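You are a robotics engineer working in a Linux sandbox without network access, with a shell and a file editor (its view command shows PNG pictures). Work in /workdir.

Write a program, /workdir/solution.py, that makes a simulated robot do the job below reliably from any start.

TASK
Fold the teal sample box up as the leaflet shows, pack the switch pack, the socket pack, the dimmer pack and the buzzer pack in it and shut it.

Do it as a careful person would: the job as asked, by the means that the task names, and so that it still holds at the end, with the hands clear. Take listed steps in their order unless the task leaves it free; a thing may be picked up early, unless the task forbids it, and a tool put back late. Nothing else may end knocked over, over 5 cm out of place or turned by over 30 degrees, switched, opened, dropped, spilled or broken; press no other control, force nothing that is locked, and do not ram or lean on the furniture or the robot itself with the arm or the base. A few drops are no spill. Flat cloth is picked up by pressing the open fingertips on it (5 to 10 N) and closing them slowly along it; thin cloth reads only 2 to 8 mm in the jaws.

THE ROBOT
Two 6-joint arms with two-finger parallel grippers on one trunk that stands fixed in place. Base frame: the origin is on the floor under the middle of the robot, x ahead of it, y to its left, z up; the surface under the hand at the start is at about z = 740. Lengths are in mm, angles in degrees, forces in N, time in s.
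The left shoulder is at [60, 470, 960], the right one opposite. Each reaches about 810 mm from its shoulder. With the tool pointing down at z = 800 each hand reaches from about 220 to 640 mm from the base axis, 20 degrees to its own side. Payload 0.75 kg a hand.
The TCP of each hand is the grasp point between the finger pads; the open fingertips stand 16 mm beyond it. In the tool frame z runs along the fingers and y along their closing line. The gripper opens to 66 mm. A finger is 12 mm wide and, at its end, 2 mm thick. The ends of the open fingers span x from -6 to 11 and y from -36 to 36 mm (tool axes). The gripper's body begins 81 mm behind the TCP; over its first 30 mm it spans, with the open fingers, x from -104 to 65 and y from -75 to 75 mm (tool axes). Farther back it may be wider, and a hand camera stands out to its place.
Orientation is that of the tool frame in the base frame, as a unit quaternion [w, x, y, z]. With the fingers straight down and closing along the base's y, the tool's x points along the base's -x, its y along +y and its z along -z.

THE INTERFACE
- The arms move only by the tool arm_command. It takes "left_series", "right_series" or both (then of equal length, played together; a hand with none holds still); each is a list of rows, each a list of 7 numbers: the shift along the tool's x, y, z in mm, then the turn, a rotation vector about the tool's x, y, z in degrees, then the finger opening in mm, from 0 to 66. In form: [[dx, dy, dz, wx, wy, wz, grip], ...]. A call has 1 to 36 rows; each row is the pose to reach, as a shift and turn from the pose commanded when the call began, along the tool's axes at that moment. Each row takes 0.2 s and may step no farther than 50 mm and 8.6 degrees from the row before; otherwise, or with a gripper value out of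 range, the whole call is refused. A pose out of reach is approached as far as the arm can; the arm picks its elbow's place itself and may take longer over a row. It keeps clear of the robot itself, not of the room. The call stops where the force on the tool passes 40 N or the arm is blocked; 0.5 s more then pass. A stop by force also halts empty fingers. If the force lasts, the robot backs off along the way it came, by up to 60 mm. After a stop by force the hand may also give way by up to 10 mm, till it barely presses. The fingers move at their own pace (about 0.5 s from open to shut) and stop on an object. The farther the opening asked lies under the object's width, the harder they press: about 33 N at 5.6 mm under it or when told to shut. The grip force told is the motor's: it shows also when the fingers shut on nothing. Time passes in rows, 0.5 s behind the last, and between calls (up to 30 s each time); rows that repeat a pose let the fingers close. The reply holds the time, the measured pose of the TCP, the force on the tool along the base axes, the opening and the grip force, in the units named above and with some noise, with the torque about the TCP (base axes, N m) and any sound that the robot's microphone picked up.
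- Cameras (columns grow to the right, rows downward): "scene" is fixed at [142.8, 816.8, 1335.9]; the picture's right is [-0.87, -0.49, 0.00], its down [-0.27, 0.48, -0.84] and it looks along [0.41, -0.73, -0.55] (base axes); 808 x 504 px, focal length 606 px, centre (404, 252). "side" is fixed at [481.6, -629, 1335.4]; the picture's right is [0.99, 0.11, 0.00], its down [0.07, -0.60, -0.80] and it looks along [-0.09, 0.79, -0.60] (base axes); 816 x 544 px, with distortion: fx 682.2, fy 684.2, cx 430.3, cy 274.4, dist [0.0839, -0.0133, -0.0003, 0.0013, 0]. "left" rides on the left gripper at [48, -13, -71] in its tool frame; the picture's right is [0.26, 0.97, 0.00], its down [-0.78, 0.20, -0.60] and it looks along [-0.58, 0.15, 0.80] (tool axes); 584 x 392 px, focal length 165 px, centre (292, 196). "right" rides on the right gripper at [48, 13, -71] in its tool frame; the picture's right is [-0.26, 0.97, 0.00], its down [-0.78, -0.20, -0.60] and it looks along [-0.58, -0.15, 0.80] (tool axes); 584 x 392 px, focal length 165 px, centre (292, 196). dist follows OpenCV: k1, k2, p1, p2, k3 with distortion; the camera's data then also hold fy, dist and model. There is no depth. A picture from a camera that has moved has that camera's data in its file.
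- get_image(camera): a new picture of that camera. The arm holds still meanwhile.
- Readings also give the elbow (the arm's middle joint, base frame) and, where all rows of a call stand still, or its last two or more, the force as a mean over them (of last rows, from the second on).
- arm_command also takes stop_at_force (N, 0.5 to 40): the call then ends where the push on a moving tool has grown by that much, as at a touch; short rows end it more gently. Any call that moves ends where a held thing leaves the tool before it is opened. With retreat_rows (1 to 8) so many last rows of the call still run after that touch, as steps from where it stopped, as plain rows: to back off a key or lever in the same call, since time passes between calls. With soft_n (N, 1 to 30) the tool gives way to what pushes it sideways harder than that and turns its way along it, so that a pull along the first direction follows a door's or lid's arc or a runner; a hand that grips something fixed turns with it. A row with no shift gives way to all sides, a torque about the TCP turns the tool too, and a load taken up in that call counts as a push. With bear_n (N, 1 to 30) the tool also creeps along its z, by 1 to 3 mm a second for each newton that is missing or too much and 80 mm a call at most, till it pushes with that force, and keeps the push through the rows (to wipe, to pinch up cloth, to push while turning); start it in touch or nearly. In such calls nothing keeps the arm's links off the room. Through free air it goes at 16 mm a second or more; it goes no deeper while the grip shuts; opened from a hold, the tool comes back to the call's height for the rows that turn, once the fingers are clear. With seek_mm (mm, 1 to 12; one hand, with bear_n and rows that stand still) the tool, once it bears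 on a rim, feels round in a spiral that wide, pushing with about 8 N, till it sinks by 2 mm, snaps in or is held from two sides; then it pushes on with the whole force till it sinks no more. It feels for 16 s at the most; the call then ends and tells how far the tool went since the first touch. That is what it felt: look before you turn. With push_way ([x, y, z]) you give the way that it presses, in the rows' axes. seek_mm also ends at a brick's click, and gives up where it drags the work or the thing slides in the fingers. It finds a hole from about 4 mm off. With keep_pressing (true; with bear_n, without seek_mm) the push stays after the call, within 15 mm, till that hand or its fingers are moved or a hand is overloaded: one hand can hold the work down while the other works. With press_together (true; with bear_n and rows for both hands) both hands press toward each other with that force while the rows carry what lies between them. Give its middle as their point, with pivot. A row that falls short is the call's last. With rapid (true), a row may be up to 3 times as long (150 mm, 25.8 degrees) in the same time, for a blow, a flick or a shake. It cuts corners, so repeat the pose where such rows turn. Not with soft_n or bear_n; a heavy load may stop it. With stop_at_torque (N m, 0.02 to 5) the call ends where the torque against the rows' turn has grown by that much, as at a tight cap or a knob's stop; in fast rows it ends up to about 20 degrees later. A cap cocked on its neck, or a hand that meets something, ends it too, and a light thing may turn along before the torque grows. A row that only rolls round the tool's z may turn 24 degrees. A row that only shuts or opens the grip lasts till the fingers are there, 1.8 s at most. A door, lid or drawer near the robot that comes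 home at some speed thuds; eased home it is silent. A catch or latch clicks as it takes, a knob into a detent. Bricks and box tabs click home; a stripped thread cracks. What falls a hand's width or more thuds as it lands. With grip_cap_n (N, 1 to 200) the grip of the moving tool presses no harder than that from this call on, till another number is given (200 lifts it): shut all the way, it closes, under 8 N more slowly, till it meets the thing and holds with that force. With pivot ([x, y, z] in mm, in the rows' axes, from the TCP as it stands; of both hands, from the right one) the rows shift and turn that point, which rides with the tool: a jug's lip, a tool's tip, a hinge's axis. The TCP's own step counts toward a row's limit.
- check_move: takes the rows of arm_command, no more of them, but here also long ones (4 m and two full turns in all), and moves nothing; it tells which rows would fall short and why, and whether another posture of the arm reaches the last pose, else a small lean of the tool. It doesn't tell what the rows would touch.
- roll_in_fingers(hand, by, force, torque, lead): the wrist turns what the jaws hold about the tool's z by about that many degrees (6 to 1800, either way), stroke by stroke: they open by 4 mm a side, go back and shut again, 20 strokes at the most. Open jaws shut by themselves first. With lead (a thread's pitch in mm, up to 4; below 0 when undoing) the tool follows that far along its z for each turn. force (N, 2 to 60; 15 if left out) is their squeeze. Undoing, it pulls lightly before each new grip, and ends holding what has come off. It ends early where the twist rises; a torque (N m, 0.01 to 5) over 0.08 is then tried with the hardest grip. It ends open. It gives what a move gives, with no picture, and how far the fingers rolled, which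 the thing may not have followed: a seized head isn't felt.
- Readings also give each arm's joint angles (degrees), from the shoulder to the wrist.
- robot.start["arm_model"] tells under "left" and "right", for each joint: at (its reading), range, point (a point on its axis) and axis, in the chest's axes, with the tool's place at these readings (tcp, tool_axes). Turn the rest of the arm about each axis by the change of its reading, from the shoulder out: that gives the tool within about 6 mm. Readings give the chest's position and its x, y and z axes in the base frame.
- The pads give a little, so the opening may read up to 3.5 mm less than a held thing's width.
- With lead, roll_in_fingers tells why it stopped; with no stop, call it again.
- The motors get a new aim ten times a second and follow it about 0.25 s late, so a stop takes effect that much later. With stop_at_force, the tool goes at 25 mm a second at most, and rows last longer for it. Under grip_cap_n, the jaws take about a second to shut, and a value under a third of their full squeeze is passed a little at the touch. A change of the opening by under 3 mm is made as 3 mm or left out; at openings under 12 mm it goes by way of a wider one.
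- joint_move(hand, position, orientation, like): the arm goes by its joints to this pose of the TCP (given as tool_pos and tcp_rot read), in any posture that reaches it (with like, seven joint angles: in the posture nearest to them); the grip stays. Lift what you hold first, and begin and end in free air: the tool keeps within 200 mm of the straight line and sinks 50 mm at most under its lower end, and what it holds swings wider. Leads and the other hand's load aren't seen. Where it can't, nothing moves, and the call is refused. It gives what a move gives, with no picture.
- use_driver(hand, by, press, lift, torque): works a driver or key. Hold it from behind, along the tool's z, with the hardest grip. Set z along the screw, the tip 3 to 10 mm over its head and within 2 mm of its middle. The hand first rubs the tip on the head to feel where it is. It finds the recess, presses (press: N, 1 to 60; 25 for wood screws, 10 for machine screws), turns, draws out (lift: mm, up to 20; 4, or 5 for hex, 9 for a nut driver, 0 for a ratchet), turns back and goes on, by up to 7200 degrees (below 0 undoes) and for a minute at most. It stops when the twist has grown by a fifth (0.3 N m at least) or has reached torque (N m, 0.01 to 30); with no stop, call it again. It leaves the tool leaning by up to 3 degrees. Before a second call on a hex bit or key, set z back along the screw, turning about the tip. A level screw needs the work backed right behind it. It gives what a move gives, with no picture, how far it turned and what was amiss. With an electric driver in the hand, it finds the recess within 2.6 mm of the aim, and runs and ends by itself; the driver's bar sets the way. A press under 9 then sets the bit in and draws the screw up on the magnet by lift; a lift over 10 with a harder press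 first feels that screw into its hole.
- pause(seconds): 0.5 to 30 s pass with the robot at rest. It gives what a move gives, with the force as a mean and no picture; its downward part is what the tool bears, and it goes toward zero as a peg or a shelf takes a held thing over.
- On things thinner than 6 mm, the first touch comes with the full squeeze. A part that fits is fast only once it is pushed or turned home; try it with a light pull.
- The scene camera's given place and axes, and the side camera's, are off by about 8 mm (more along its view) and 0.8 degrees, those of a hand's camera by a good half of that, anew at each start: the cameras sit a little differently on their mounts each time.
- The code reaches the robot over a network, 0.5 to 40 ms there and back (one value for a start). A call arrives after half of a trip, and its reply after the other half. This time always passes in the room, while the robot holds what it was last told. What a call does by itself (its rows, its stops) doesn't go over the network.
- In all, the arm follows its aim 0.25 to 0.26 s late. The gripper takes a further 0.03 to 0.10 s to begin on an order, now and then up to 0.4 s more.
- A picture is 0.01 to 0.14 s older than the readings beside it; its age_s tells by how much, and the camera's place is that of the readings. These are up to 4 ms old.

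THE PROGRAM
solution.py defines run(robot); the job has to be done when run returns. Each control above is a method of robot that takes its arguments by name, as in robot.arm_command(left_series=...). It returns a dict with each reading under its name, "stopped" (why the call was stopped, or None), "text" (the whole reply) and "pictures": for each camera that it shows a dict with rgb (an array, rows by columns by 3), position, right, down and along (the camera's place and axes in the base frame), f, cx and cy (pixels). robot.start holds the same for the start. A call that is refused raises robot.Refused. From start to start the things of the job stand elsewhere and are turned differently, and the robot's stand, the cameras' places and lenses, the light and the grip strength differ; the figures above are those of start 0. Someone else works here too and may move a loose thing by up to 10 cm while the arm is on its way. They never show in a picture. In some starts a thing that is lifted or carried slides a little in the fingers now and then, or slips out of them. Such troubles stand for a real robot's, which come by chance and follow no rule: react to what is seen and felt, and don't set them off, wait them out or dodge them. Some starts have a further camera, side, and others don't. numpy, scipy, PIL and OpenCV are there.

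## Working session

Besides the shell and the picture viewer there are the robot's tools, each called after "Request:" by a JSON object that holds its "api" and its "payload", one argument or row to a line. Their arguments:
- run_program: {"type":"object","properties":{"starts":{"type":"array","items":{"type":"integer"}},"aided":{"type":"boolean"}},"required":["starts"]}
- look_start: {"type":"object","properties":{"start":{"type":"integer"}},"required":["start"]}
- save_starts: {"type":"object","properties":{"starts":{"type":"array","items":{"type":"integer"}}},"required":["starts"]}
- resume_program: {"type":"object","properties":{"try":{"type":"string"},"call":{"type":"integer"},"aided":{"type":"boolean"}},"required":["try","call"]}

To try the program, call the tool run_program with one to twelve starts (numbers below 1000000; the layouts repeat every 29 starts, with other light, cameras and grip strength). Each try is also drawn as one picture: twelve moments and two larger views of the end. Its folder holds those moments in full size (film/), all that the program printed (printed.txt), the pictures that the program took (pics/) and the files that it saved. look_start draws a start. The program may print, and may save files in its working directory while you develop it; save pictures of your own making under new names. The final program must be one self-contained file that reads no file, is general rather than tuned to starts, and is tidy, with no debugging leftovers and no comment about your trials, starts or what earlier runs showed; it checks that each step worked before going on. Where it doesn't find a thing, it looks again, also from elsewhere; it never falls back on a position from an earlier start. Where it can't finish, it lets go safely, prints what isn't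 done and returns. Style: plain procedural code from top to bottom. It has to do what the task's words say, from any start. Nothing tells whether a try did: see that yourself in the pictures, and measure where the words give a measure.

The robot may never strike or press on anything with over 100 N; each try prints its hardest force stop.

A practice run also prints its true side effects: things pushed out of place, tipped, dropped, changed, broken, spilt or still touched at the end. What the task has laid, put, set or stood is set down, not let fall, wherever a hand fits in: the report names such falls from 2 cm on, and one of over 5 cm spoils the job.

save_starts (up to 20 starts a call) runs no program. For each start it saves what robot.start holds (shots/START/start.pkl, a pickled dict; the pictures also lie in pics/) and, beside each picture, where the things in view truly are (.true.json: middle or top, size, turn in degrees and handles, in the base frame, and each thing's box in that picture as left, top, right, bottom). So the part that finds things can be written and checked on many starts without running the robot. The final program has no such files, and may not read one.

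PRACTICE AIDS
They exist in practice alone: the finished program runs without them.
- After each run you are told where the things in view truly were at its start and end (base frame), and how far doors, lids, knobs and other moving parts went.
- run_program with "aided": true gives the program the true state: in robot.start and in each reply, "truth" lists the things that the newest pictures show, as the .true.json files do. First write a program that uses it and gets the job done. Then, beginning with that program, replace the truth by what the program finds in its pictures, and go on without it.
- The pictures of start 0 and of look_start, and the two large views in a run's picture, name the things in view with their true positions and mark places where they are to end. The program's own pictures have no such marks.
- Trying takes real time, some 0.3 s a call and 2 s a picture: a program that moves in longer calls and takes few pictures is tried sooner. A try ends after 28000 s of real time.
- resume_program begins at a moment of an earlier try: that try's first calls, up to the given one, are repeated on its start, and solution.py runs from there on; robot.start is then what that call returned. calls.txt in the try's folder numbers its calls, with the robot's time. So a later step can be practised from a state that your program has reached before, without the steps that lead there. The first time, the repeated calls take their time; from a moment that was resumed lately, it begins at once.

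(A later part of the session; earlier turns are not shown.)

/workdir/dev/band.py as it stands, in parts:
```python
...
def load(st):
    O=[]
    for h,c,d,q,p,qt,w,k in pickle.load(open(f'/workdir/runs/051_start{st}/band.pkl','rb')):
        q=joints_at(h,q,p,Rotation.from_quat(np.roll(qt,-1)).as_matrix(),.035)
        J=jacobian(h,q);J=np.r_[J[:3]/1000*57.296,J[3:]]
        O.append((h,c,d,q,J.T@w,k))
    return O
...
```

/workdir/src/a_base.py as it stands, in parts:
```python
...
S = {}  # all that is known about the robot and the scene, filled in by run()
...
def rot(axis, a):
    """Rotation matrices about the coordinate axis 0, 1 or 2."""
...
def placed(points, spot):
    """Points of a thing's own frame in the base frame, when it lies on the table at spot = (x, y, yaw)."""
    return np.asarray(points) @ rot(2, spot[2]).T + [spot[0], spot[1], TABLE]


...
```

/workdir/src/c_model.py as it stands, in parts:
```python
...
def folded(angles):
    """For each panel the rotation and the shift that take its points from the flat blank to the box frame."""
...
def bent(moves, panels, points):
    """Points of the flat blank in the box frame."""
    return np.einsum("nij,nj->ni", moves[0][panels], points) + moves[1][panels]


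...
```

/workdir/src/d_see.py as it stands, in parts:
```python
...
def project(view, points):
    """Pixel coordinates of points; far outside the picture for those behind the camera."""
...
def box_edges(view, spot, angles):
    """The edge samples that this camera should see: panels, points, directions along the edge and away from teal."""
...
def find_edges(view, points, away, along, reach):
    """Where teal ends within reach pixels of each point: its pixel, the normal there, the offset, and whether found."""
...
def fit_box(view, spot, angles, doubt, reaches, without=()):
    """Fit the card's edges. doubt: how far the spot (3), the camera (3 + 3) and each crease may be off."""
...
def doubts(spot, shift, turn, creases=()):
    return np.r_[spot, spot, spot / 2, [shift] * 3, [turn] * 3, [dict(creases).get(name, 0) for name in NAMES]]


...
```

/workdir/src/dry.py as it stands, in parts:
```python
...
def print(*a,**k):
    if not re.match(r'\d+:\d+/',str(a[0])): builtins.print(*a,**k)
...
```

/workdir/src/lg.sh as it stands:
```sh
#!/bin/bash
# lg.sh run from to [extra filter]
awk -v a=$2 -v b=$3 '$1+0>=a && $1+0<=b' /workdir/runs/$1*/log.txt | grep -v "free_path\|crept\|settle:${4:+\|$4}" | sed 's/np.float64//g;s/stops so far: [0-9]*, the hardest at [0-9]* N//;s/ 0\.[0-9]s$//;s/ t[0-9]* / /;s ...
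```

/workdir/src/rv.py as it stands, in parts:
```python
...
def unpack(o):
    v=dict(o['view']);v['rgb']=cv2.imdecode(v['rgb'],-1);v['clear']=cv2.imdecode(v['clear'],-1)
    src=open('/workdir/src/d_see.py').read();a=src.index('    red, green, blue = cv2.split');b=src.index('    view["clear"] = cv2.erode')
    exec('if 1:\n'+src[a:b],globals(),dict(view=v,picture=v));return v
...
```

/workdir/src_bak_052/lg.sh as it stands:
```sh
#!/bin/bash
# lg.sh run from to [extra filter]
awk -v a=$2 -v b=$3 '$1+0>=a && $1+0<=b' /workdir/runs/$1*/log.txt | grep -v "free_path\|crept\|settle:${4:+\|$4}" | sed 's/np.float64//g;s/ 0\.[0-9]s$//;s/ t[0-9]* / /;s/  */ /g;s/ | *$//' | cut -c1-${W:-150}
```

Request:
{"api": "run_program", "payload": {
  "starts": [16,6,9,19],
  "aided": true
}}

```text
start 16: the program ran to its end; ended at 1076 s after 670 calls; force stops 1, the hardest at 40 N; side effects: none; picture: runs/056_start16/film.png
truly, at the start (base frame, mm): teal sample box middle [423.0, 178.0, 741.0], turned 14.0 degrees; switch pack middle [312.0, -122.0, 755.0], turned -141.0 degrees; teal sample box inside top [422.0, 179.0, 743.0], turned 14.0 degrees; socket pack middle [529.0, -322.0, 755.0], turned -31.0 degrees; dimmer pack middle [405.0, -119.0, 755.0], turned 99.0 degrees; buzzer pack middle [434.0, -339.0, 755.0], turned 89.0 degrees; teal sample box left front ear middle [340.0, 59.0, 741.0], turned to -0.0 degrees (shut 90.0, open 0.0); teal sample box left side middle [317.0, 151.0, 741.0], turned to -0.0 degrees (shut 90.0, open 0.0); teal sample box front wall middle [446.0, 86.0, 741.0], turned to -0.0 degrees (shut 90.0, open 0.0); teal sample box left back ear middle [294.0, 242.0, 741.0], turned to 0.0 degrees (shut 90.0, open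 0.0); teal sample box wall top middle [453.0, 59.0, 741.0], turned to -0.0 degrees (shut 90.0, open 0.0); teal sample box inner wall middle [460.0, 32.0, 741.0], turned to -0.0 degrees (shut 90.0, open 0.0); teal sample box back wall middle [399.0, 269.0, 741.0], turned to -0.0 degrees (shut 90.0, open 0.0); teal sample box left lid wing middle [282.0, 334.0, 741.0], turned to 0.0 degrees (shut 90.0, open 0.0); teal sample box right front ear middle [552.0, 113.0, 741.0], turned to -0.0 degrees (shut 90.0, open 0.0); teal sample box right side middle [528.0, 205.0, 741.0], turned to -0.0 degrees (shut 90.0, open 0.0)
truly, at the end (base frame, mm): teal sample box middle [391.0, 141.0, 741.0], turned 0.0 degrees; switch pack middle [426.0, 169.0, 758.0], turned -179.0 degrees; teal sample box inside top [391.0, 142.0, 743.0], turned 0.0 degrees; socket pack middle [354.0, 167.0, 758.0], turned 1.0 degrees; dimmer pack middle [425.0, 119.0, 758.0], turned -180.0 degrees; buzzer pack middle [356.0, 119.0, 758.0], turned -179.0 degrees; teal sample box left back ear middle [334.0, 206.0, 767.0], turned to 89.3 degrees (shut 90.0, open 0.0); teal sample box back wall middle [390.0, 211.0, 767.0], turned to 86.6 degrees (shut 90.0, open 0.0); teal sample box lid middle [391.0, 150.0, 804.0], turned to 82.6 degrees (shut 90.0, open 0.0); teal sample box left lid wing middle [312.0, 143.0, 786.0], turned to 93.5 degrees (shut 90.0, open 0.0); teal sample box right back ear middle [447.0, 207.0, 767.0], turned to 89.3 degrees (shut 90.0, open 0.0); teal sample box left side middle [306.0, 140.0, 767.0], turned to 89.1 degrees (shut 90.0, open 0.0); teal sample box right lid wing middle [469.0, 144.0, 786.0], turned to 94.5 degrees (shut 90.0, open 0.0); teal sample box lid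 flap middle [391.0, 84.0, 795.0], turned to 92.9 degrees (shut 90.0, open 0.0); teal sample box wall top middle [391.0, 75.0, 792.0], turned to 76.1 degrees (shut 90.0, open 0.0); teal sample box right side middle [475.0, 141.0, 767.0], turned to 89.1 degrees (shut 90.0, open 0.0)
truly, parts that move: teal sample box left front ear turns from 90 (shut) to 0 (open) degrees: -0 at the start, -9.5 to 150.2 on the way, 89.6 at the end; teal sample box left side turns from 90 (shut) to 0 (open) degrees: -0 at the start, -0 to 139.6 on the way, 89.1 at the end; teal sample box front wall turns from 90 (shut) to 0 (open) degrees: -0 at the start, -10.8 to 91.3 on the way, 89.6 at the end; teal sample box left back ear turns from 90 (shut) to 0 (open) degrees: 0 at the start, -9.4 to 157.7 on the way, 89.3 at the end; teal sample box wall top turns from 90 (shut) to 0 (open) degrees: -0 at the start, -0.2 to 84.6 on the way, 76.1 at the end; teal sample box inner wall turns from 90 (shut) to 0 (open) degrees: -0 at the start, -0 to 125.1 on the way, 102.8 at the end; teal sample box back wall turns from 90 (shut) to 0 (open) degrees: -0 at the start, -1.1 to 90.6 on the way, 86.6 at the end; teal sample box left lid wing turns from 90 (shut) to 0 (open) degrees: 0 at the start, 0 to 172 on the way, 93.5 at the end
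0:28/70s 1:176/268s 2:201/322s 3:229/383s 4:255/443s 5:266/472s 6:401/667s 7:424/713s 8:540/878s 9:553/894s 10:583/939s 11:611/982s 12:642/1029s 13:668/1066s cpu 50 LS=89 RS=89 LB=89 RB=89 WT=76 BW=87 LID=83 LW=94 RW=94 FL=93

start 6: the program ran to its end; ended at 1227 s after 778 calls; force stops 3, the hardest at 46 N; side effects: none; picture: runs/056_start6/film.png
truly, at the start (base frame, mm): teal sample box middle [391.0, 158.0, 741.0], turned -6.0 degrees; switch pack middle [304.0, -107.0, 755.0], turned -132.0 degrees; teal sample box inside top [391.0, 160.0, 743.0], turned -6.0 degrees; socket pack middle [544.0, -120.0, 755.0], turned -177.0 degrees; dimmer pack middle [444.0, -75.0, 755.0], turned 42.0 degrees; buzzer pack middle [485.0, -195.0, 755.0], turned -10.0 degrees; teal sample box left side middle [283.0, 170.0, 741.0], turned to -0.0 degrees (shut 90.0, open 0.0); teal sample box left front ear middle [272.0, 76.0, 741.0], turned to -0.0 degrees (shut 90.0, open 0.0); teal sample box front wall middle [381.0, 65.0, 741.0], turned to -0.0 degrees (shut 90.0, open 0.0); teal sample box inner wall middle [375.0, 9.0, 741.0], turned to -0.0 degrees (shut 90.0, open 0.0); teal sample box left back ear middle [293.0, 264.0, 741.0], turned to 0.0 degrees (shut 90.0, open 0.0); teal sample box wall top middle [378.0, 36.0, 741.0], turned to -0.0 degrees (shut 90.0, open 0.0); teal sample box back wall middle [401.0, 252.0, 741.0], turned to -0.0 degrees (shut 90.0, open 0.0); teal sample box right side middle [500.0, 146.0, 741.0], turned to -0.0 degrees (shut 90.0, open 0.0); teal sample box right front ear middle [489.0, 52.0, 741.0], turned to -0.0 degrees (shut 90.0, open 0.0); teal sample box left lid wing middle [314.0, 354.0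, 741.0], turned to 0.0 degrees (shut 90.0, open 0.0)
truly, at the end (base frame, mm): teal sample box middle [383.0, 136.0, 741.0], turned 1.0 degrees; switch pack middle [417.0, 169.0, 758.0], turned -178.0 degrees; teal sample box inside top [383.0, 138.0, 743.0], turned 1.0 degrees; socket pack middle [347.0, 162.0, 758.0], turned -178.0 degrees; dimmer pack middle [427.0, 125.0, 758.0], turned -172.0 degrees; buzzer pack middle [351.0, 110.0, 758.0], turned 3.0 degrees; teal sample box lid flap middle [382.0, 207.0, 907.0], turned to 75.5 degrees (shut 90.0, open 0.0); teal sample box left lid wing middle [304.0, 215.0, 841.0], turned to 93.2 degrees (shut 90.0, open 0.0); teal sample box lid middle [382.0, 235.0, 840.0], turned to 51.9 degrees (shut 90.0, open 0.0); teal sample box right lid wing middle [460.0, 217.0, 841.0], turned to 95.0 degrees (shut 90.0, open 0.0); teal sample box left back ear middle [326.0, 202.0, 767.0], turned to 88.9 degrees (shut 90.0, open 0.0); teal sample box back wall middle [382.0, 224.0, 759.0], turned to 44.2 degrees (shut 90.0, open 0.0); teal sample box right back ear middle [439.0, 203.0, 767.0], turned to 88.9 degrees (shut 90.0, open 0.0); teal sample box left side middle [299.0, 135.0, 767.0], turned to 89.0 degrees (shut 90.0, open 0.0); teal sample box wall top middle [384.0, 70.0, 792.0], turned to 75.3 degrees (shut 90.0, open 0.0); teal sample box right side middle [468.0, 137.0, 767.0], turned to 89.0 degrees (shut 90.0, open 0.0)
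truly, parts that move: teal sample box left side turns from 90 (shut) to 0 (open) degrees: -0 at the start, -0 to 139.7 on the way, 89 at the end; teal sample box left front ear turns from 90 (shut) to 0 (open) degrees: -0 at the start, -10.7 to 149 on the way, 89.6 at the end; teal sample box front wall turns from 90 (shut) to 0 (open) degrees: -0 at the start, -12.2 to 91.4 on the way, 89.6 at the end; teal sample box inner wall turns from 90 (shut) to 0 (open) degrees: -0 at the start, -0 to 123.3 on the way, 103.6 at the end; teal sample box left back ear turns from 90 (shut) to 0 (open) degrees: 0 at the start, -10.8 to 158.7 on the way, 88.9 at the end; teal sample box wall top turns from 90 (shut) to 0 (open) degrees: -0 at the start, -0.2 to 82.1 on the way, 75.3 at the end; teal sample box back wall turns from 90 (shut) to 0 (open) degrees: -0 at the start, -1 to 90.9 on the way, 44.2 at the end; teal sample box right side turns from 90 (shut) to 0 (open) degrees: -0 at the start, -0 to 144.6 on the way, 89 at the end
0:28/69s 1:199/305s 2:227/366s 3:247/406s 4:265/452s 5:285/501s 6:418/684s 7:442/731s 8:596/947s 9:611/965s 10:641/1008s 11:674/1068s 12:691/1096s Stopped: the box cannot be made out. Not done: shut the lid.
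cpu 62 LS=89 RS=89 LB=89 RB=89 WT=75 BW=44 LID=52 LW=93 RW=95 FL=76

start 9: the program ran to its end; ended at 1178 s after 754 calls; force stops 3, the hardest at 40 N; side effects: none; picture: runs/056_start9/film.png
truly, at the start (base frame, mm): teal sample box middle [494.0, 318.0, 741.0], turned 178.0 degrees; switch pack middle [457.0, -37.0, 755.0], turned -46.0 degrees; teal sample box inside top [494.0, 316.0, 743.0], turned 178.0 degrees; socket pack middle [640.0, -75.0, 755.0], turned 27.0 degrees; dimmer pack middle [366.0, -108.0, 755.0], turned -159.0 degrees; buzzer pack middle [349.0, -202.0, 755.0], turned -120.0 degrees; teal sample box right back ear middle [382.0, 229.0, 741.0], turned to 0.0 degrees (shut 90.0, open 0.0); teal sample box back wall middle [490.0, 224.0, 741.0], turned to -0.0 degrees (shut 90.0, open 0.0); teal sample box right side middle [385.0, 322.0, 741.0], turned to -0.0 degrees (shut 90.0, open 0.0); teal sample box lid flap middle [483.0, 50.0, 741.0], turned to 0.0 degrees (shut 90.0, open 0.0); teal sample box right lid wing middle [388.0, 136.0, 741.0], turned to 0.0 degrees (shut 90.0, open 0.0); teal sample box lid middle [487.0, 135.0, 741.0], turned to -0.0 degrees (shut 90.0, open 0.0); teal sample box left back ear middle [599.0, 219.0, 741.0], turned to 0.0 degrees (shut 90.0, open 0.0); teal sample box right front ear middle [389.0, 417.0, 741.0], turned to -0.0 degrees (shut 90.0, open 0.0); teal sample box front wall middle [498.0, 412.0, 741.0], turned to -0.0 degrees (shut 90.0, open 0.0); teal sample box left lid wing middle [585.0, 127.0, 741.0], turned to 0.0 degrees (shut 90.0, open 0.0)
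truly, at the end (base frame, mm): teal sample box middle [432.0, 188.0, 741.0], turned 16.0 degrees; switch pack middle [455.0, 226.0, 758.0], turned 15.0 degrees; teal sample box inside top [432.0, 190.0, 743.0], turned 16.0 degrees; socket pack middle [389.0, 207.0, 758.0], turned 16.0 degrees; dimmer pack middle [469.0, 178.0, 758.0], turned -163.0 degrees; buzzer pack middle [403.0, 160.0, 758.0], turned 16.0 degrees; teal sample box left back ear middle [360.0, 237.0, 767.0], turned to 89.4 degrees (shut 90.0, open 0.0); teal sample box back wall middle [413.0, 256.0, 767.0], turned to 87.2 degrees (shut 90.0, open 0.0); teal sample box lid middle [430.0, 195.0, 795.0], turned to 89.2 degrees (shut 90.0, open 0.0); teal sample box left lid wing middle [357.0, 171.0, 777.0], turned to 96.3 degrees (shut 90.0, open 0.0); teal sample box left side middle [351.0, 166.0, 767.0], turned to 89.2 degrees (shut 90.0, open 0.0); teal sample box right back ear middle [469.0, 267.0, 767.0], turned to 89.4 degrees (shut 90.0, open 0.0); teal sample box right lid wing middle [506.0, 212.0, 777.0], turned to 95.7 degrees (shut 90.0, open 0.0); teal sample box wall top middle [450.0, 125.0, 792.0], turned to 76.7 degrees (shut 90.0, open 0.0); teal sample box lid flap middle [448.0, 133.0, 779.0], turned to 89.8 degrees (shut 90.0, open 0.0); teal sample box left front ear middle [397.0, 110.0, 767.0], turned to 89.6 degrees (shut 90.0, open 0.0)
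truly, parts that move: teal sample box right back ear turns from 90 (shut) to 0 (open) degrees: 0 at the start, -12.5 to 157.8 on the way, 89.4 at the end; teal sample box back wall turns from 90 (shut) to 0 (open) degrees: -0 at the start, -14.2 to 90.5 on the way, 87.2 at the end; teal sample box right side turns from 90 (shut) to 0 (open) degrees: -0 at the start, -0 to 140.6 on the way, 89.2 at the end; teal sample box lid flap turns from 90 (shut) to 0 (open) degrees: 0 at the start, 0 to 144.5 on the way, 89.8 at the end; teal sample box right lid wing turns from 90 (shut) to 0 (open) degrees: 0 at the start, 0 to 172 on the way, 95.7 at the end; teal sample box lid turns from 90 (shut) to 0 (open) degrees: -0 at the start, -0.3 to 89.5 on the way, 89.2 at the end; teal sample box left back ear turns from 90 (shut) to 0 (open) degrees: 0 at the start, -19.6 to 159.7 on the way, 89.4 at the end; teal sample box right front ear turns from 90 (shut) to 0 (open) degrees: -0 at the start, -12.5 to 159.2 on the way, 89.6 at the end
0:22/55s 1:209/298s 2:258/400s 3:278/439s 4:295/476s 5:305/504s 6:429/678s 7:454/724s 8:607/942s 9:635/985s 10:665/1035s 11:682/1062s 12:724/1124s 13:752/1163s cpu 65 LS=89 LF=90 LB=89 RB=89 WT=77 BW=87 LID=89 LW=96 RW=96 FL=90

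start 19: the program ran to its end; ended at 1202 s after 729 calls; force stops 0; side effects: none; picture: runs/056_start19/film.png
truly, at the start (base frame, mm): teal sample box middle [374.0, 140.0, 741.0], turned 16.0 degrees; switch pack middle [511.0, -225.0, 755.0], turned 133.0 degrees; teal sample box inside top [374.0, 142.0, 743.0], turned 16.0 degrees; socket pack middle [388.0, -98.0, 755.0], turned -174.0 degrees; dimmer pack middle [485.0, -72.0, 755.0], turned -124.0 degrees; buzzer pack middle [357.0, -225.0, 755.0], turned -147.0 degrees; teal sample box left side middle [269.0, 109.0, 741.0], turned to -0.0 degrees (shut 90.0, open 0.0); teal sample box front wall middle [400.0, 49.0, 741.0], turned to -0.0 degrees (shut 90.0, open 0.0); teal sample box left front ear middle [296.0, 18.0, 741.0], turned to -0.0 degrees (shut 90.0, open 0.0); teal sample box wall top middle [408.0, 22.0, 741.0], turned to -0.0 degrees (shut 90.0, open 0.0); teal sample box back wall middle [348.0, 230.0, 741.0], turned to -0.0 degrees (shut 90.0, open 0.0); teal sample box left back ear middle [243.0, 200.0, 741.0], turned to 0.0 degrees (shut 90.0, open 0.0); teal sample box inner wall middle [416.0, -5.0, 741.0], turned to -0.0 degrees (shut 90.0, open 0.0); teal sample box right side middle [479.0, 170.0, 741.0], turned to -0.0 degrees (shut 90.0, open 0.0); teal sample box right front ear middle [505.0, 79.0, 741.0], turned to -0.0 degrees (shut 90.0, open 0.0); teal sample box right back ear middle [453.0, 260.0, 741.0], turned to 0.0 degrees (shut 90.0, open 0.0)
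truly, at the end (base frame, mm): teal sample box middle [384.0, 285.0, 741.0], turned -56.0 degrees; switch pack middle [417.0, 248.0, 758.0], turned 122.0 degrees; teal sample box inside top [386.0, 286.0, 743.0], turned -56.0 degrees; socket pack middle [368.0, 321.0, 758.0], turned 131.0 degrees; dimmer pack middle [379.0, 230.0, 758.0], turned -58.0 degrees; buzzer pack middle [338.0, 292.0, 758.0], turned 131.0 degrees; teal sample box lid flap middle [484.0, 353.0, 901.0], turned to 60.3 degrees (shut 90.0, open 0.0); teal sample box left lid wing middle [430.0, 409.0, 831.0], turned to 98.1 degrees (shut 90.0, open 0.0); teal sample box wall top middle [330.0, 247.0, 793.0], turned to 73.3 degrees (shut 90.0, open 0.0); teal sample box left side middle [337.0, 354.0, 767.0], turned to 89.2 degrees (shut 90.0, open 0.0); teal sample box inner wall middle [333.0, 250.0, 769.0], turned to 105.5 degrees (shut 90.0, open 0.0); teal sample box front wall middle [327.0, 246.0, 767.0], turned to 89.7 degrees (shut 90.0, open 0.0); teal sample box left back ear middle [408.0, 369.0, 767.0], turned to 86.2 degrees (shut 90.0, open 0.0); teal sample box lid middle [488.0, 356.0, 825.0], turned to 56.7 degrees (shut 90.0, open 0.0); teal sample box right lid wing middle [517.0, 282.0, 831.0], turned to 96.9 degrees (shut 90.0, open 0.0); teal sample box back wall middle [460.0, 337.0, 752.0], turned to 23.5 degrees (shut 90.0, open 0.0)
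truly, parts that move: teal sample box left side turns from 90 (shut) to 0 (open) degrees: -0 at the start, -0 to 139.7 on the way, 89.2 at the end; teal sample box front wall turns from 90 (shut) to 0 (open) degrees: -0 at the start, -9.5 to 91.2 on the way, 89.7 at the end; teal sample box left front ear turns from 90 (shut) to 0 (open) degrees: -0 at the start, -9.7 to 149.2 on the way, 89.6 at the end; teal sample box wall top turns from 90 (shut) to 0 (open) degrees: -0 at the start, -0.2 to 81 on the way, 73.3 at the end; teal sample box back wall turns from 90 (shut) to 0 (open) degrees: -0 at the start, -6 to 90.7 on the way, 23.5 at the end; teal sample box left back ear turns from 90 (shut) to 0 (open) degrees: 0 at the start, -9.7 to 156 on the way, 86.2 at the end; teal sample box inner wall turns from 90 (shut) to 0 (open) degrees: -0 at the start, -0 to 122.1 on the way, 105.5 at the end; teal sample box right side turns from 90 (shut) to 0 (open) degrees: -0 at the start, -0 to 141.3 on the way, 89.2 at the end
0:28/70s 1:205/327s 2:230/380s 3:259/448s 4:283/504s 5:301/551s 6:402/696s 7:424/738s 8:560/942s 9:591/988s 10:607/1013s 11:639/1062s 12:670/1106s Stopped: the box cannot be made out. Not done: shut the lid.
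cpu 65 LS=89 LB=86 FW=90 WT=73 IW=106 BW=24 LID=57 LW=98 RW=97 FL=60
```

```bash
cd /workdir; cp -r src src_bak_056; cd src; for s in 9:724 16:642; do echo == $s; W=150 bash lg.sh 056_start${s%:*} ${s#*:} 999 'travel\|pinch\|let_up\|carry' | sed 's/[a-z]\{3\}:[0-9]* [0-9]* [0-9]* y[-0-9]* t*[0-9]* *//g'| head -44; done
```

```text
== 9:724
724 STEP 13 shut the lid
724 plan_for lid ('left', (1, 0), (1, -120))
727 track right d[0.6 -1.6 -0.8] at 433.2 184.3 14.9 n108 s0.86 FW=83/90 WT=85/77 IW=96/102
728 hold_down:1628 r +[-3 -69 52] -[-3 -69 52] e8.8 w0.0 F21 | 
732 hold_down:1631 r +[-4 -68 51] -[-4 -68 51] e6.0 w0.0 F31
734 track left d[2.5 6.6 0.3] at 435.7 190.9 15.2 n168 s0.77 FW=79/90 WT=83/77 IW=96/102
735 bring_lid_down:1928 l +[2 305 27] -[2 258 63] e3.5 w59.6 F8
736 bring_lid_down:1929 l +[1 70 53] -[1 22 89] e2.5 w60.1 F8 | LF=91 LB=90 RB=90 BW=90 LID=50 
737 bring_lid_down:1932 r +[4 -101 89] -[4 -101 89] e6.9 w0.0 F29 | 432 188 y16 z1 t0 dim:469 178 758 y-
738 bring_lid_down:1933 l +[1 71 41] -[1 23 77] e3.0 w60.1 F8 | LF=90 LID=61 
739 bring_lid_down:1934 r +[4 -94 90] -[4 -94 90] e10.7 w0.0 F25
740 bring_lid_down:1935 r +[5 -53 82] -[5 -53 82] e7.6 w0.0 F33 | LID=63 FL=116 
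741 bring_lid_down:1937 r +[4 -53 78] -[4 -53 78] e6.8 w0.0 F9 | BW=89 LID=64 FL=117 
742 bring_lid_down:1938 l +[1 70 38] -[1 21 71] e1.6 w59.6 F7 | BW=90 LID=68 FL=123 
743 bring_lid_down:1937 r +[4 -55 71] -[4 -55 71] e7.4 w0.0 F9 | LID=70 FL=120 
744 bring_lid_down:1938 l +[2 71 38] -[2 18 68] e2.4 w60.1 F11 | LID=73 FL=118 
745 bring_lid_down:1937 r +[4 -57 64] -[4 -57 64] e6.2 w0.0 F8 | BW=89 
746 bring_lid_down:1938 l +[2 71 41] -[2 17 66] e3.5 w59.6 F17 | BW=90 LID=74 FL=119 
747 bring_lid_down:1939 r +[0 -130 110] -[0 -130 110] e0.5 w0.0 F25 | LID=75 FL=98 
748 bring_lid_down:1940 l +[2 72 39] -[2 14 53] e2.9 w59.6 F15 | LID=89 FL=91 
749 bring_lid_down:1941 l +[2 77 47] -[2 12 53] e3.2 w65.7 F13
750 bring_lid_down:1942 l +[-0 79 67] -[-0 14 67] e3.0 w65.5 F9 | BW=87 FL=90 
751 bring_lid_down:1943 l +[0 78 137] -[0 13 137] e3.5 w65.5 F8
752 track left d[-3.4 0.2 0.1] at 432.3 191.1 15.3 n85 s0.64 RB=83/89 FW=78/90 WT=64/77 IW=96/102
752 track left None
752 track left d[-2.6 4.9 0.2] at 433.1 195.8 15.4 n70 s0.53 FW=77/90 WT=48/77 IW=96/102 BW=50/87 LID=60/89 FL=0/90
752 track left None
752 track left None
752 track left None
752 track left None
752 track left d[-1.7 2.1 0.1] at 434.0 193.0 15.3 n80 s0.65 RB=83/89 FW=77/90 WT=64/77 IW=96/102 BW=92/87
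752 track left None
752 track left None
752 track left None
752 track left None
752 track left None
752 track left None
== 16:642
642 STEP 13 shut the lid
642 plan_for lid ('left', (1, 0), (1, -90))
645 track right d[-1.1 -1.4 -0.3] at 392.8 140.8 0.7 n108 s0.92 FW=83/90 WT=84/76 IW=96/103
646 hold_down:1628 r +[10 -65 55] -[-14 -65 56] e4.4 w24.1 F5
648 hold_down:1631 r +[4 -81 22] -[-20 -81 23] e36.6 w24.1 F3
650 track left d[-0.7 2.1 -0.3] at 392.0 142.9 0.4 n74 s0.54 FW=82/90 WT=81/76 IW=96/103
650 track left d[-0.7 2.2 -0.3] at 392.1 142.9 0.5 n75 s0.54 FW=81/90 WT=81/76 IW=95/103
651 bring_lid_down:1928 l +[-1 305 24] -[-0 258 60] e1.5 w59.8 F6
652 bring_lid_down:1929 l +[-1 70 53] -[-1 22 90] e3.1 w60.1 F9 | LB=90 RB=90 BW=90 LID=51 
653 bring_lid_down:1932 r +[13 -105 86] -[-11 -105 86] e1.2 w24.1 F17
654 bring_lid_down:1933 l +[0 70 42] -[0 22 78] e4.2 w60.1 F9 | LID=61 
655 bring_lid_down:1934 r +[13 -96 82] -[-11 -96 82] e2.2 w24.1 F15 | LID=62 
656 bring_lid_down:1935 r +[15 -51 79] -[-9 -51 79] e4.0 w24.1 F21 | FL=118 
657 bring_lid_down:1937 r +[14 -51 73] -[-10 -51 73] e2.5 w24.1 F4 | LID=63 FL=117 
658 bring_lid_down:1938 l +[-0 71 40] -[-0 21 72] e1.6 w59.8 F7 | LID=68 FL=120 
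659 bring_lid_down:1937 r +[14 -54 65] -[-10 -54 65] e2.8 w24.1 F5 | LID=66 FL=115 
660 bring_lid_down:1938 l +[1 71 41] -[1 19 71] e3.4 w59.8 F6 | LID=69 FL=116 
661 bring_lid_down:1937 r +[14 -56 61] -[-10 -56 61] e3.2 w24.1 F6 | FL=114 
662 bring_lid_down:1938 l +[1 71 42] -[1 17 68] e4.0 w59.8 F15 | LID=74 FL=117 
663 bring_lid_down:1939 r +[11 -130 111] -[-13 -130 111] e1.6 w24.1 F16 | 391 141 y0 z1 t0 BW=89 LID=76 FL=97 soc:354 166 758
664 bring_lid_down:1940 l +[0 71 41] -[-0 13 55] e3.2 w59.8 F13 | BW=90 LID=87 FL=92 
665 bring_lid_down:1941 l +[-1 78 48] -[-1 12 54] e3.4 w65.9 F14 | BW=89 LID=89 FL=91 
666 bring_lid_down:1942 l +[-3 80 70] -[-3 14 70] e2.6 w65.9 F9 | BW=87 LID=83 FL=93 
667 bring_lid_down:1943 l +[-2 79 139] -[-2 13 140] e2.3 w65.9 F10
668 track left d[0.5 1.2 0.2] at 392.7 144.1 0.6 n67 s0.76 RB=83/89 FW=81/90 WT=44/76 IW=95/103 BW=91/87 LID=92/83 FL=88/93
668 track left None
668 track left None
668 track left None
668 track left None
668 track left None
668 track left None
```

View /workdir/runs/056_start9/film.png

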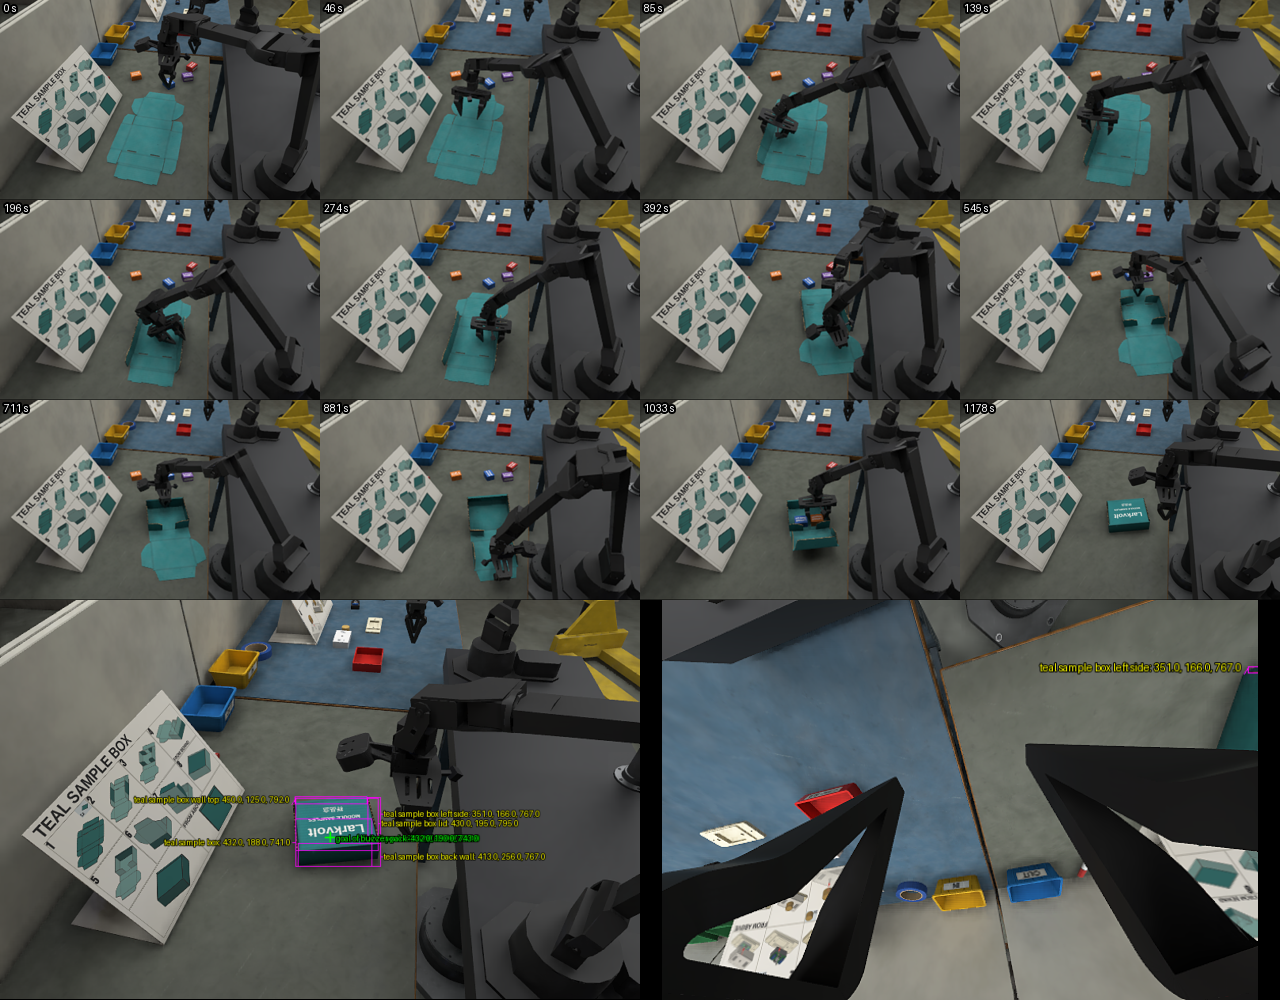

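```bash
cd /workdir/src; cat > lgl.sh <<'EOF'
#!/bin/bash
# lgl.sh run from to [filter] : log without pack truth and repeated failed tracks
W=400 bash lg.sh $1 $2 $3 "track [a-z]* None${4:+\|$4}" | sed 's/[a-z]\{3\}:[0-9]* -*[0-9]* [0-9]* y[-0-9]* *t*[0-9]* *//g;s/bring_lid_down/bld/' | awk '{if($2=="track"){if($1==p)next;p=$1} print}' | cut -c1-${W:-130}
EOF
for s in 6:691 19:670; do echo == $s; bash lgl.sh 056_start${s%:*} ${s#*:} 999 'travel\|pinch\|let_up\|carry' | head -32; done; for s in 16 9 6 19; do grep -v track ../runs/056_start$s/log.txt | awk '/STEP 13/{exit} {for(i=1;i<=NF;i++) if($i~/^(FL|LW|RW|BW|LID)=/){split($i,a,"=");v[a[1]]=a[2]}} END{for(k in v) printf "%s=%s ",k,v[k];print ""}'; done
```

```text
== 6:691
691 STEP 13 shut the lid
691 plan_for lid ('left', (1, 0), (1, -90))
693 track right d[-2.7 -3.9 -1.6] at 383.4 133.0 3.3 n105 s0.92 FW=83/90 WT=84/75 IW=96/104
694 hold_down:1628 r +[10 -64 61] -[-13 -64 61] e3.4 w22.9 F6
698 hold_down:1631 r +[11 -68 52] -[-12 -68 52] e3.9 w22.6 F22
700 track left d[-3.6 2.9 -0.6] at 379.9 135.9 2.7 n87 s0.61 WT=84/75 IW=96/104
701 bld:1928 l +[2 307 28] -[2 259 64] e2.9 w60.0 F6
702 bld:1929 l +[1 67 53] -[1 20 90] e4.4 w60.3 F9 | LB=90 RB=90 BW=90 LID=52 
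703 bld:1932 r +[15 -103 85] -[-8 -103 85] e3.7 w22.9 F21
704 bld:1933 l +[2 66 52] -[2 19 89] e15.7 w59.2 F36 | 384 134 y3 z1 t0 LB=94 RB=95 
705 bld:1934 r +[12 -94 85] -[-11 -94 84] e4.7 w22.9 F18 | 385 134 y3 z1 t0 LB=102 RB=101 
706 bld:1935 r +[12 -53 72] -[-11 -53 72] e9.2 w22.9 F24 | LID=51 FL=90 
707 bld:1937 r +[13 -51 71] -[-10 -51 71] e2.7 w22.9 F7 | 385 133 y3 z1 t0 FL=92 
708 bld:1938 l +[3 65 52] -[3 16 86] e15.9 w59.8 F20 | LID=55 
709 bld:1937 r +[12 -55 60] -[-11 -55 60] e6.4 w22.9 F5
710 bld:1938 l +[4 66 53] -[3 14 83] e16.7 w60.2 F20 | 386 133 y4 z1 t0 LB=101 LID=59 FL=90 
711 bld:1937 r +[13 -58 55] -[-10 -58 55] e8.9 w23.0 F6
712 bld:1938 l +[6 66 56] -[4 13 84] e0.0 w59.7 F6 | 386 133 y3 z1 t0 STOP stopped in row 1 (left hand): the force on the tool pas
713 bld:1939 r +[14 -127 121] -[-9 -127 121] e11.4 w22.9 F19 | 386 132 y3 z1 t0 LB=94 RB=93 FL=78 
714 bld:1940 l +[5 66 47] -[5 8 62] e12.6 w60.3 F14 | LB=91 RB=91 LID=81 FL=63 
715 bld:1941 l +[4 74 54] -[5 8 62] e11.9 w65.9 F13 | 386 131 y3 z1 t0 LB=90 RB=90 BW=89 LID=82 FL=58 
716 bld:1942 l +[2 78 76] -[3 12 77] e7.1 w65.9 F9 | LID=66 FL=60 
717 bld:1943 l +[1 81 145] -[1 15 146] e5.6 w65.9 F9 | BW=70 LID=56 
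718 track left d[5.7 -9.6 0.3] at 385.5 126.3 3.0 n74 s0.80 WT=84/75 IW=96/104 BW=65/70
718 plan_for lid ('left', (1, 0), (1, -90))
720 track right d[0.1 -8.2 0.2] at 385.5 129.7 3.1 n74 s0.62 FW=84/90 WT=84/75 IW=96/104 BW=77/70 LID=45/56 RW=105/98 FL=75/60
721 hold_down:1628 r +[12 -65 65] -[-11 -66 65] e6.0 w22.9 F6
724 hold_down:1631 r +[11 -69 52] -[-12 -69 52] e4.3 w23.0 F19
726 track left d[-0.6 -2.0 -0.0] at 384.9 127.7 3.1 n71 s0.56 FW=84/90 WT=84/75 IW=96/104 RW=107/98 FL=75/60
727 bld:1928 l +[2 212 70] -[2 164 106] e3.7 w60.2 F7 | BW=51 
728 bld:1929 l +[2 65 61] -[2 19 98] e11.6 w59.2 F14 | BW=84 LID=66 RW=95 
729 bld:1932 r +[12 -103 83] -[-11 -103 83] e3.4 w22.9 F20 | LID=67 LW=93 
== 19:670
670 STEP 13 shut the lid
670 plan_for lid ('left', (1, 0), (1, -120))
673 track right d[-3.6 -1.4 0.5] at 434.5 183.9 15.2 n123 s0.86 FW=82/90 WT=84/74 IW=96/105
674 hold_down:1628 r +[-1 -67 59] -[-1 -67 59] e1.5 w0.0 F12
676 hold_down:1631 r +[-16 -77 12] -[-16 -77 12] e47.2 w0.0 F5 | WT=73 
678 track left d[-2.5 1.0 0.2] at 432.0 184.9 15.4 n82 s0.68 FW=81/90 WT=84/73 IW=96/105
679 bld:1928 l +[0 305 28] -[0 257 65] e0.6 w60.0 F7
680 bld:1929 l +[2 71 54] -[2 23 91] e3.8 w60.0 F8 | 436 180 y15 z1 t0 LB=90 RB=90 BW=90 LID=47 
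681 bld:1932 r +[-1 -106 84] -[-1 -106 84] e1.8 w0.0 F25 | 436 182 y16 z1 t0 LID=49 
682 bld:1933 l +[3 71 41] -[3 23 77] e3.8 w60.0 F8 | LID=60 
683 bld:1934 r +[-2 -94 80] -[-2 -94 80] e2.3 w0.0 F22
684 bld:1935 r +[4 -52 81] -[4 -52 81] e5.7 w0.0 F12 | LID=62 FL=118 
685 bld:1937 r +[4 -52 74] -[4 -52 74] e4.5 w0.0 F9
686 bld:1938 l +[1 72 39] -[2 22 72] e2.3 w59.8 F7 | LID=68 FL=121 
687 bld:1937 r +[4 -54 68] -[4 -54 68] e5.2 w0.0 F9 | LID=66 FL=119 
688 bld:1938 l +[3 72 40] -[3 19 69] e3.4 w60.0 F14 | LID=70 
689 bld:1937 r +[5 -56 62] -[5 -56 62] e5.5 w0.0 F6 | LID=72 
690 bld:1938 l +[3 72 41] -[3 18 67] e4.2 w59.5 F18 | 437 182 y16 z1 t0 LID=74 FL=120 
691 bld:1939 r +[1 -131 109] -[1 -131 109] e1.7 w0.0 F10 | 436 181 y16 z1 t0 FL=99 
692 bld:1940 l +[3 71 41] -[3 13 54] e3.9 w59.8 F12 | LID=89 FL=92 
693 bld:1941 l +[2 78 48] -[2 12 54] e3.6 w66.0 F13
694 bld:1942 l +[1 78 70] -[1 13 70] e1.6 w65.8 F9 | BW=87 LID=87 
695 bld:1943 l +[1 79 139] -[1 13 139] e1.9 w65.8 F9
696 track left d[3.4 -4.7 0.0] at 435.4 180.2 15.4 n79 s0.66 RB=84/89 FW=83/90 WT=60/73 IW=96/105
696 plan_for lid ('left', (1, 0), (1, -120))
698 track right d[-0.0 -0.3 0.9] at 435.4 179.9 16.3 n90 s0.61 RB=84/89 FW=83/90 WT=60/73 IW=96/105
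699 hold_down:1628 r +[4 -67 64] -[4 -67 64] e5.7 w0.0 F7
702 hold_down:1631 r +[-14 -80 14] -[-14 -80 14] e45.8 w0.0 F4 | 437 181 y16 z2 t0 LID=57 FL=79 
727 hands_clear:1980 r +[84 -236 83] -[73 -239 83] e2.3 w12.0 F9 | 384 284 y-56 z2 t0 
RW=95 FL=78 LW=94 BW=32 
RW=96 LID=-0 FL=74 LW=97 BW=31 
RW=98 FL=78 LW=92 BW=32 
RW=97 FL=77 LW=96 BW=32 
```

```bash
cd /workdir/src; cat > /tmp/v1.py <<'EOF'
import sys;sys.argv=['x'];exec(open('/workdir/src/rv.py').read().split("if __name__")[0])
ims=[]
for run,n in (('056_start6',693),('056_start6',700),('056_start16',645),('056_start19',678)):
    o=[o for o in pickle.load(open(f'/workdir/runs/{run}/obs.pkl','rb')) if o['n']==n][0]
    v=unpack(o);A={**o['angles'],**o['true'],'floor':0};S['angles']=A
    f=fit_box(v,o['spot'],A,doubts(8,.5,.2,{n:2 for n in ('back wall','lid','flap','left wing','right wing')}),(9,5,3,3))
    print(run,n,v['camera'],f['spot'],o['tb']['centre'],o['tb']['yaw'],f['count'],round(f['share'],2))
    v=f['view'];big=cv2.resize((255*(v['rgb']/255.)**.7).astype(np.uint8),None,fx=3,fy=3,interpolation=cv2.INTER_CUBIC)
    P,fl,a,l=box_edges(v,f['spot'],f['angles']);t=rot(2,f['spot'][2]);px,nn,of,fo=find_edges(v,placed(bent(folded(f['angles']),P,fl),f['spot']),a@t.T,l@t.T,4)
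    for p,k,oo,m in zip(px,fo,of,nn):
        cv2.circle(big,(p*3+1).round().astype(int).tolist(),2,(255,255,0) if k and abs(oo)<1.2 else (255,0,0),-1)
        if k: cv2.line(big,(p*3+1).round().astype(int).tolist(),((p+m*oo)*3+1).round().astype(int).tolist(),(255,255,255),1)
    c=(project(v,placed([0,-20,25],f['spot']))*3).astype(int);x0=np.clip(c[0]-350,0,1752-700);y0=np.clip(c[1]-250,0,1176-500);ims.append(big[y0:y0+500,x0:x0+700])
cv2.imwrite('/workdir/tmp/a.png',np.vstack([np.hstack(ims[:2]),np.hstack(ims[2:])])[...,::-1])
EOF
python3 /tmp/v1.py
```

```text
056_start6 693 right [383.1 134.5   3.2] [383.0, 135.0, 741.0] 3.0 96 0.92
056_start6 700 left [380.6 134.4   2.5] [383.0, 135.0, 741.0] 3.0 77 0.73
056_start16 645 right [392.6 142.    0.7] [392.0, 144.0, 741.0] 1.0 100 0.91
056_start19 678 left [431.9 183.   15.1] [435.0, 184.0, 741.0] 16.0 88 0.72
```

View /workdir/tmp/a.png

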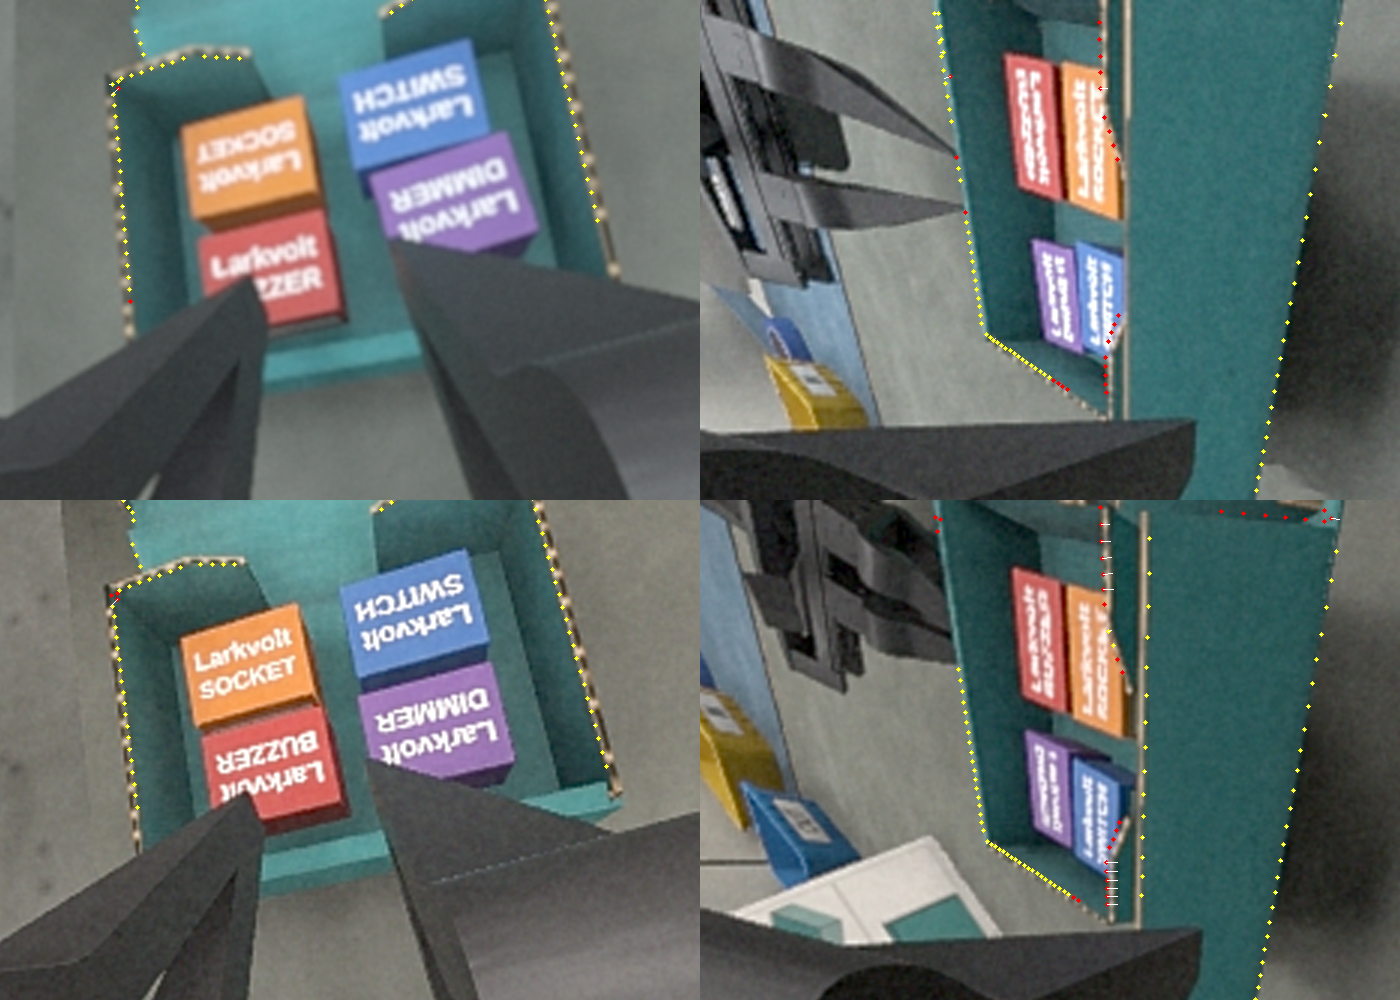

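```bash
cd /workdir/src; for s in 16 9 6 19; do echo "== $s"; awk '/STEP 8/{p=1} /STEP 9/{p=0} p' ../runs/056_start$s/log.txt | grep -v "None" | grep -o "\b\(FL\|LW\|RW\)=[0-9-]*\(/[0-9-]*~\)\?\|STOP" | tr '\n' ' ' | sed 's/~//g' | fold -w 230; echo; done; grep -c . ../runs/056_start*/log.txt; grep -h "STOP" ../runs/056_start*/log.txt | cut -c1-120
```

```text
== 16
LW=64 LW=29 LW=30/29 LW=132 LW=73 LW=69 LW=66/69 LW=72 LW=172 LW=94 LW=94/94 RW=64 RW=29 RW=29/29 RW=148 RW=82 RW=76 RW=76/76 RW=90 RW=172 RW=95 RW=95/95 FL=64 FL=29 FL=28/29 FL=102 FL=55 FL=50 FL=49/50 FL=58 FL=148 FL=81 FL=78 FL
=77/78 
== 9
LW=62 LW=27 LW=28/27 LW=109 LW=62 LW=55 LW=55/55 LW=57 LW=154 LW=87 LW=81 LW=80/81 LW=86 LW=172 LW=97 LW=96/97 RW=63 RW=28 RW=30/28 RW=30 RW=148 RW=86 RW=77 RW=77/77 RW=90 RW=172 RW=96 RW=96/96 FL=4 FL=4/4 FL=66 FL=30 FL=29/30 FL=
144 FL=77 FL=74 FL=72/74 
== 6
LW=62 LW=28 LW=23/28 LW=99 LW=59 LW=49 LW=44/49 LW=149 LW=134 STOP LW=79 LW=78/79 LW=83 LW=172 LW=96 LW=96/96 RW=-3/0 RW=21 RW=22/21 RW=103 RW=68 RW=50 RW=51/50 RW=62 LW=92 RW=151 RW=90 RW=80 RW=80/80 RW=91 RW=172 RW=98 RW=96/98 F
L=64 FL=29 FL=27/29 FL=104 FL=56 FL=50 FL=50/50 FL=58 FL=142 FL=79 FL=78 FL=77/78 
== 19
LW=63 LW=28 LW=29/28 LW=33 LW=141 LW=76 LW=74/76 LW=80 LW=172 LW=93 LW=89/93 LW=86/-1 LW=94/-1 LW=95 LW=172 LW=119 LW=98 LW=98/98 RW=63 RW=28 RW=30/28 RW=46 RW=152 RW=87 RW=79 RW=79/79 RW=92 LW=96 RW=172 RW=97 RW=97/97 FL=62 FL=28
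 FL=25/28 FL=102 FL=62 FL=54 FL=52/54 FL=60 FL=144 FL=78 FL=77 FL=75/77 
../runs/056_start16/log.txt:845
../runs/056_start19/log.txt:956
../runs/056_start6/log.txt:996
../runs/056_start9/log.txt:954
395 t658 seat_tabs:1801 l +[60 -62 54] -[60 -62 54] e0.0 w0.0 F4 | LS=89 RS=89 WT=85 IW=96 heard: click, click STOP stop
413 t673 travel:1285 l +[39 -34 119] -[93 -39 82] e0.0 w65.9 F19 | 328 147 y17 z2 t0 STOP stopped in row 3 (left hand): 
477 t781 lever:1681 l +[-50 200 4] -[-67 200 19] e0.0 w21.9 F7 | LW=134 STOP stopped in row 2 (left hand): the force on 
712 t1122 bring_lid_down:1938 l +[6 66 56] -[4 13 84] e0.0 w59.7 F6 | 386 133 y3 z1 t0 STOP stopped in row 1 (left hand)
179 t260 lever:1681 l +[39 -3 3] -[64 -3 25] e0.0 w33.8 F8 | RS=132 RF=-1 RB=-1 STOP stopped in row 2 (left hand): the f
243 t368 fold_ear:1731 r +[-58 -92 32] -[-60 -94 32] e0.0 w1.9 F10 | 368 158 y16 z2 t0 LS=93 LF=45 STOP stopped in row 1
256 t397 fold_ear:1733 r +[-45 -62 26] -[-44 -64 26] e0.0 w1.9 F6 | 370 154 y16 z2 t0 LS=88 LF=96 FW=1 BW=-1 LID=1 swi:4
```

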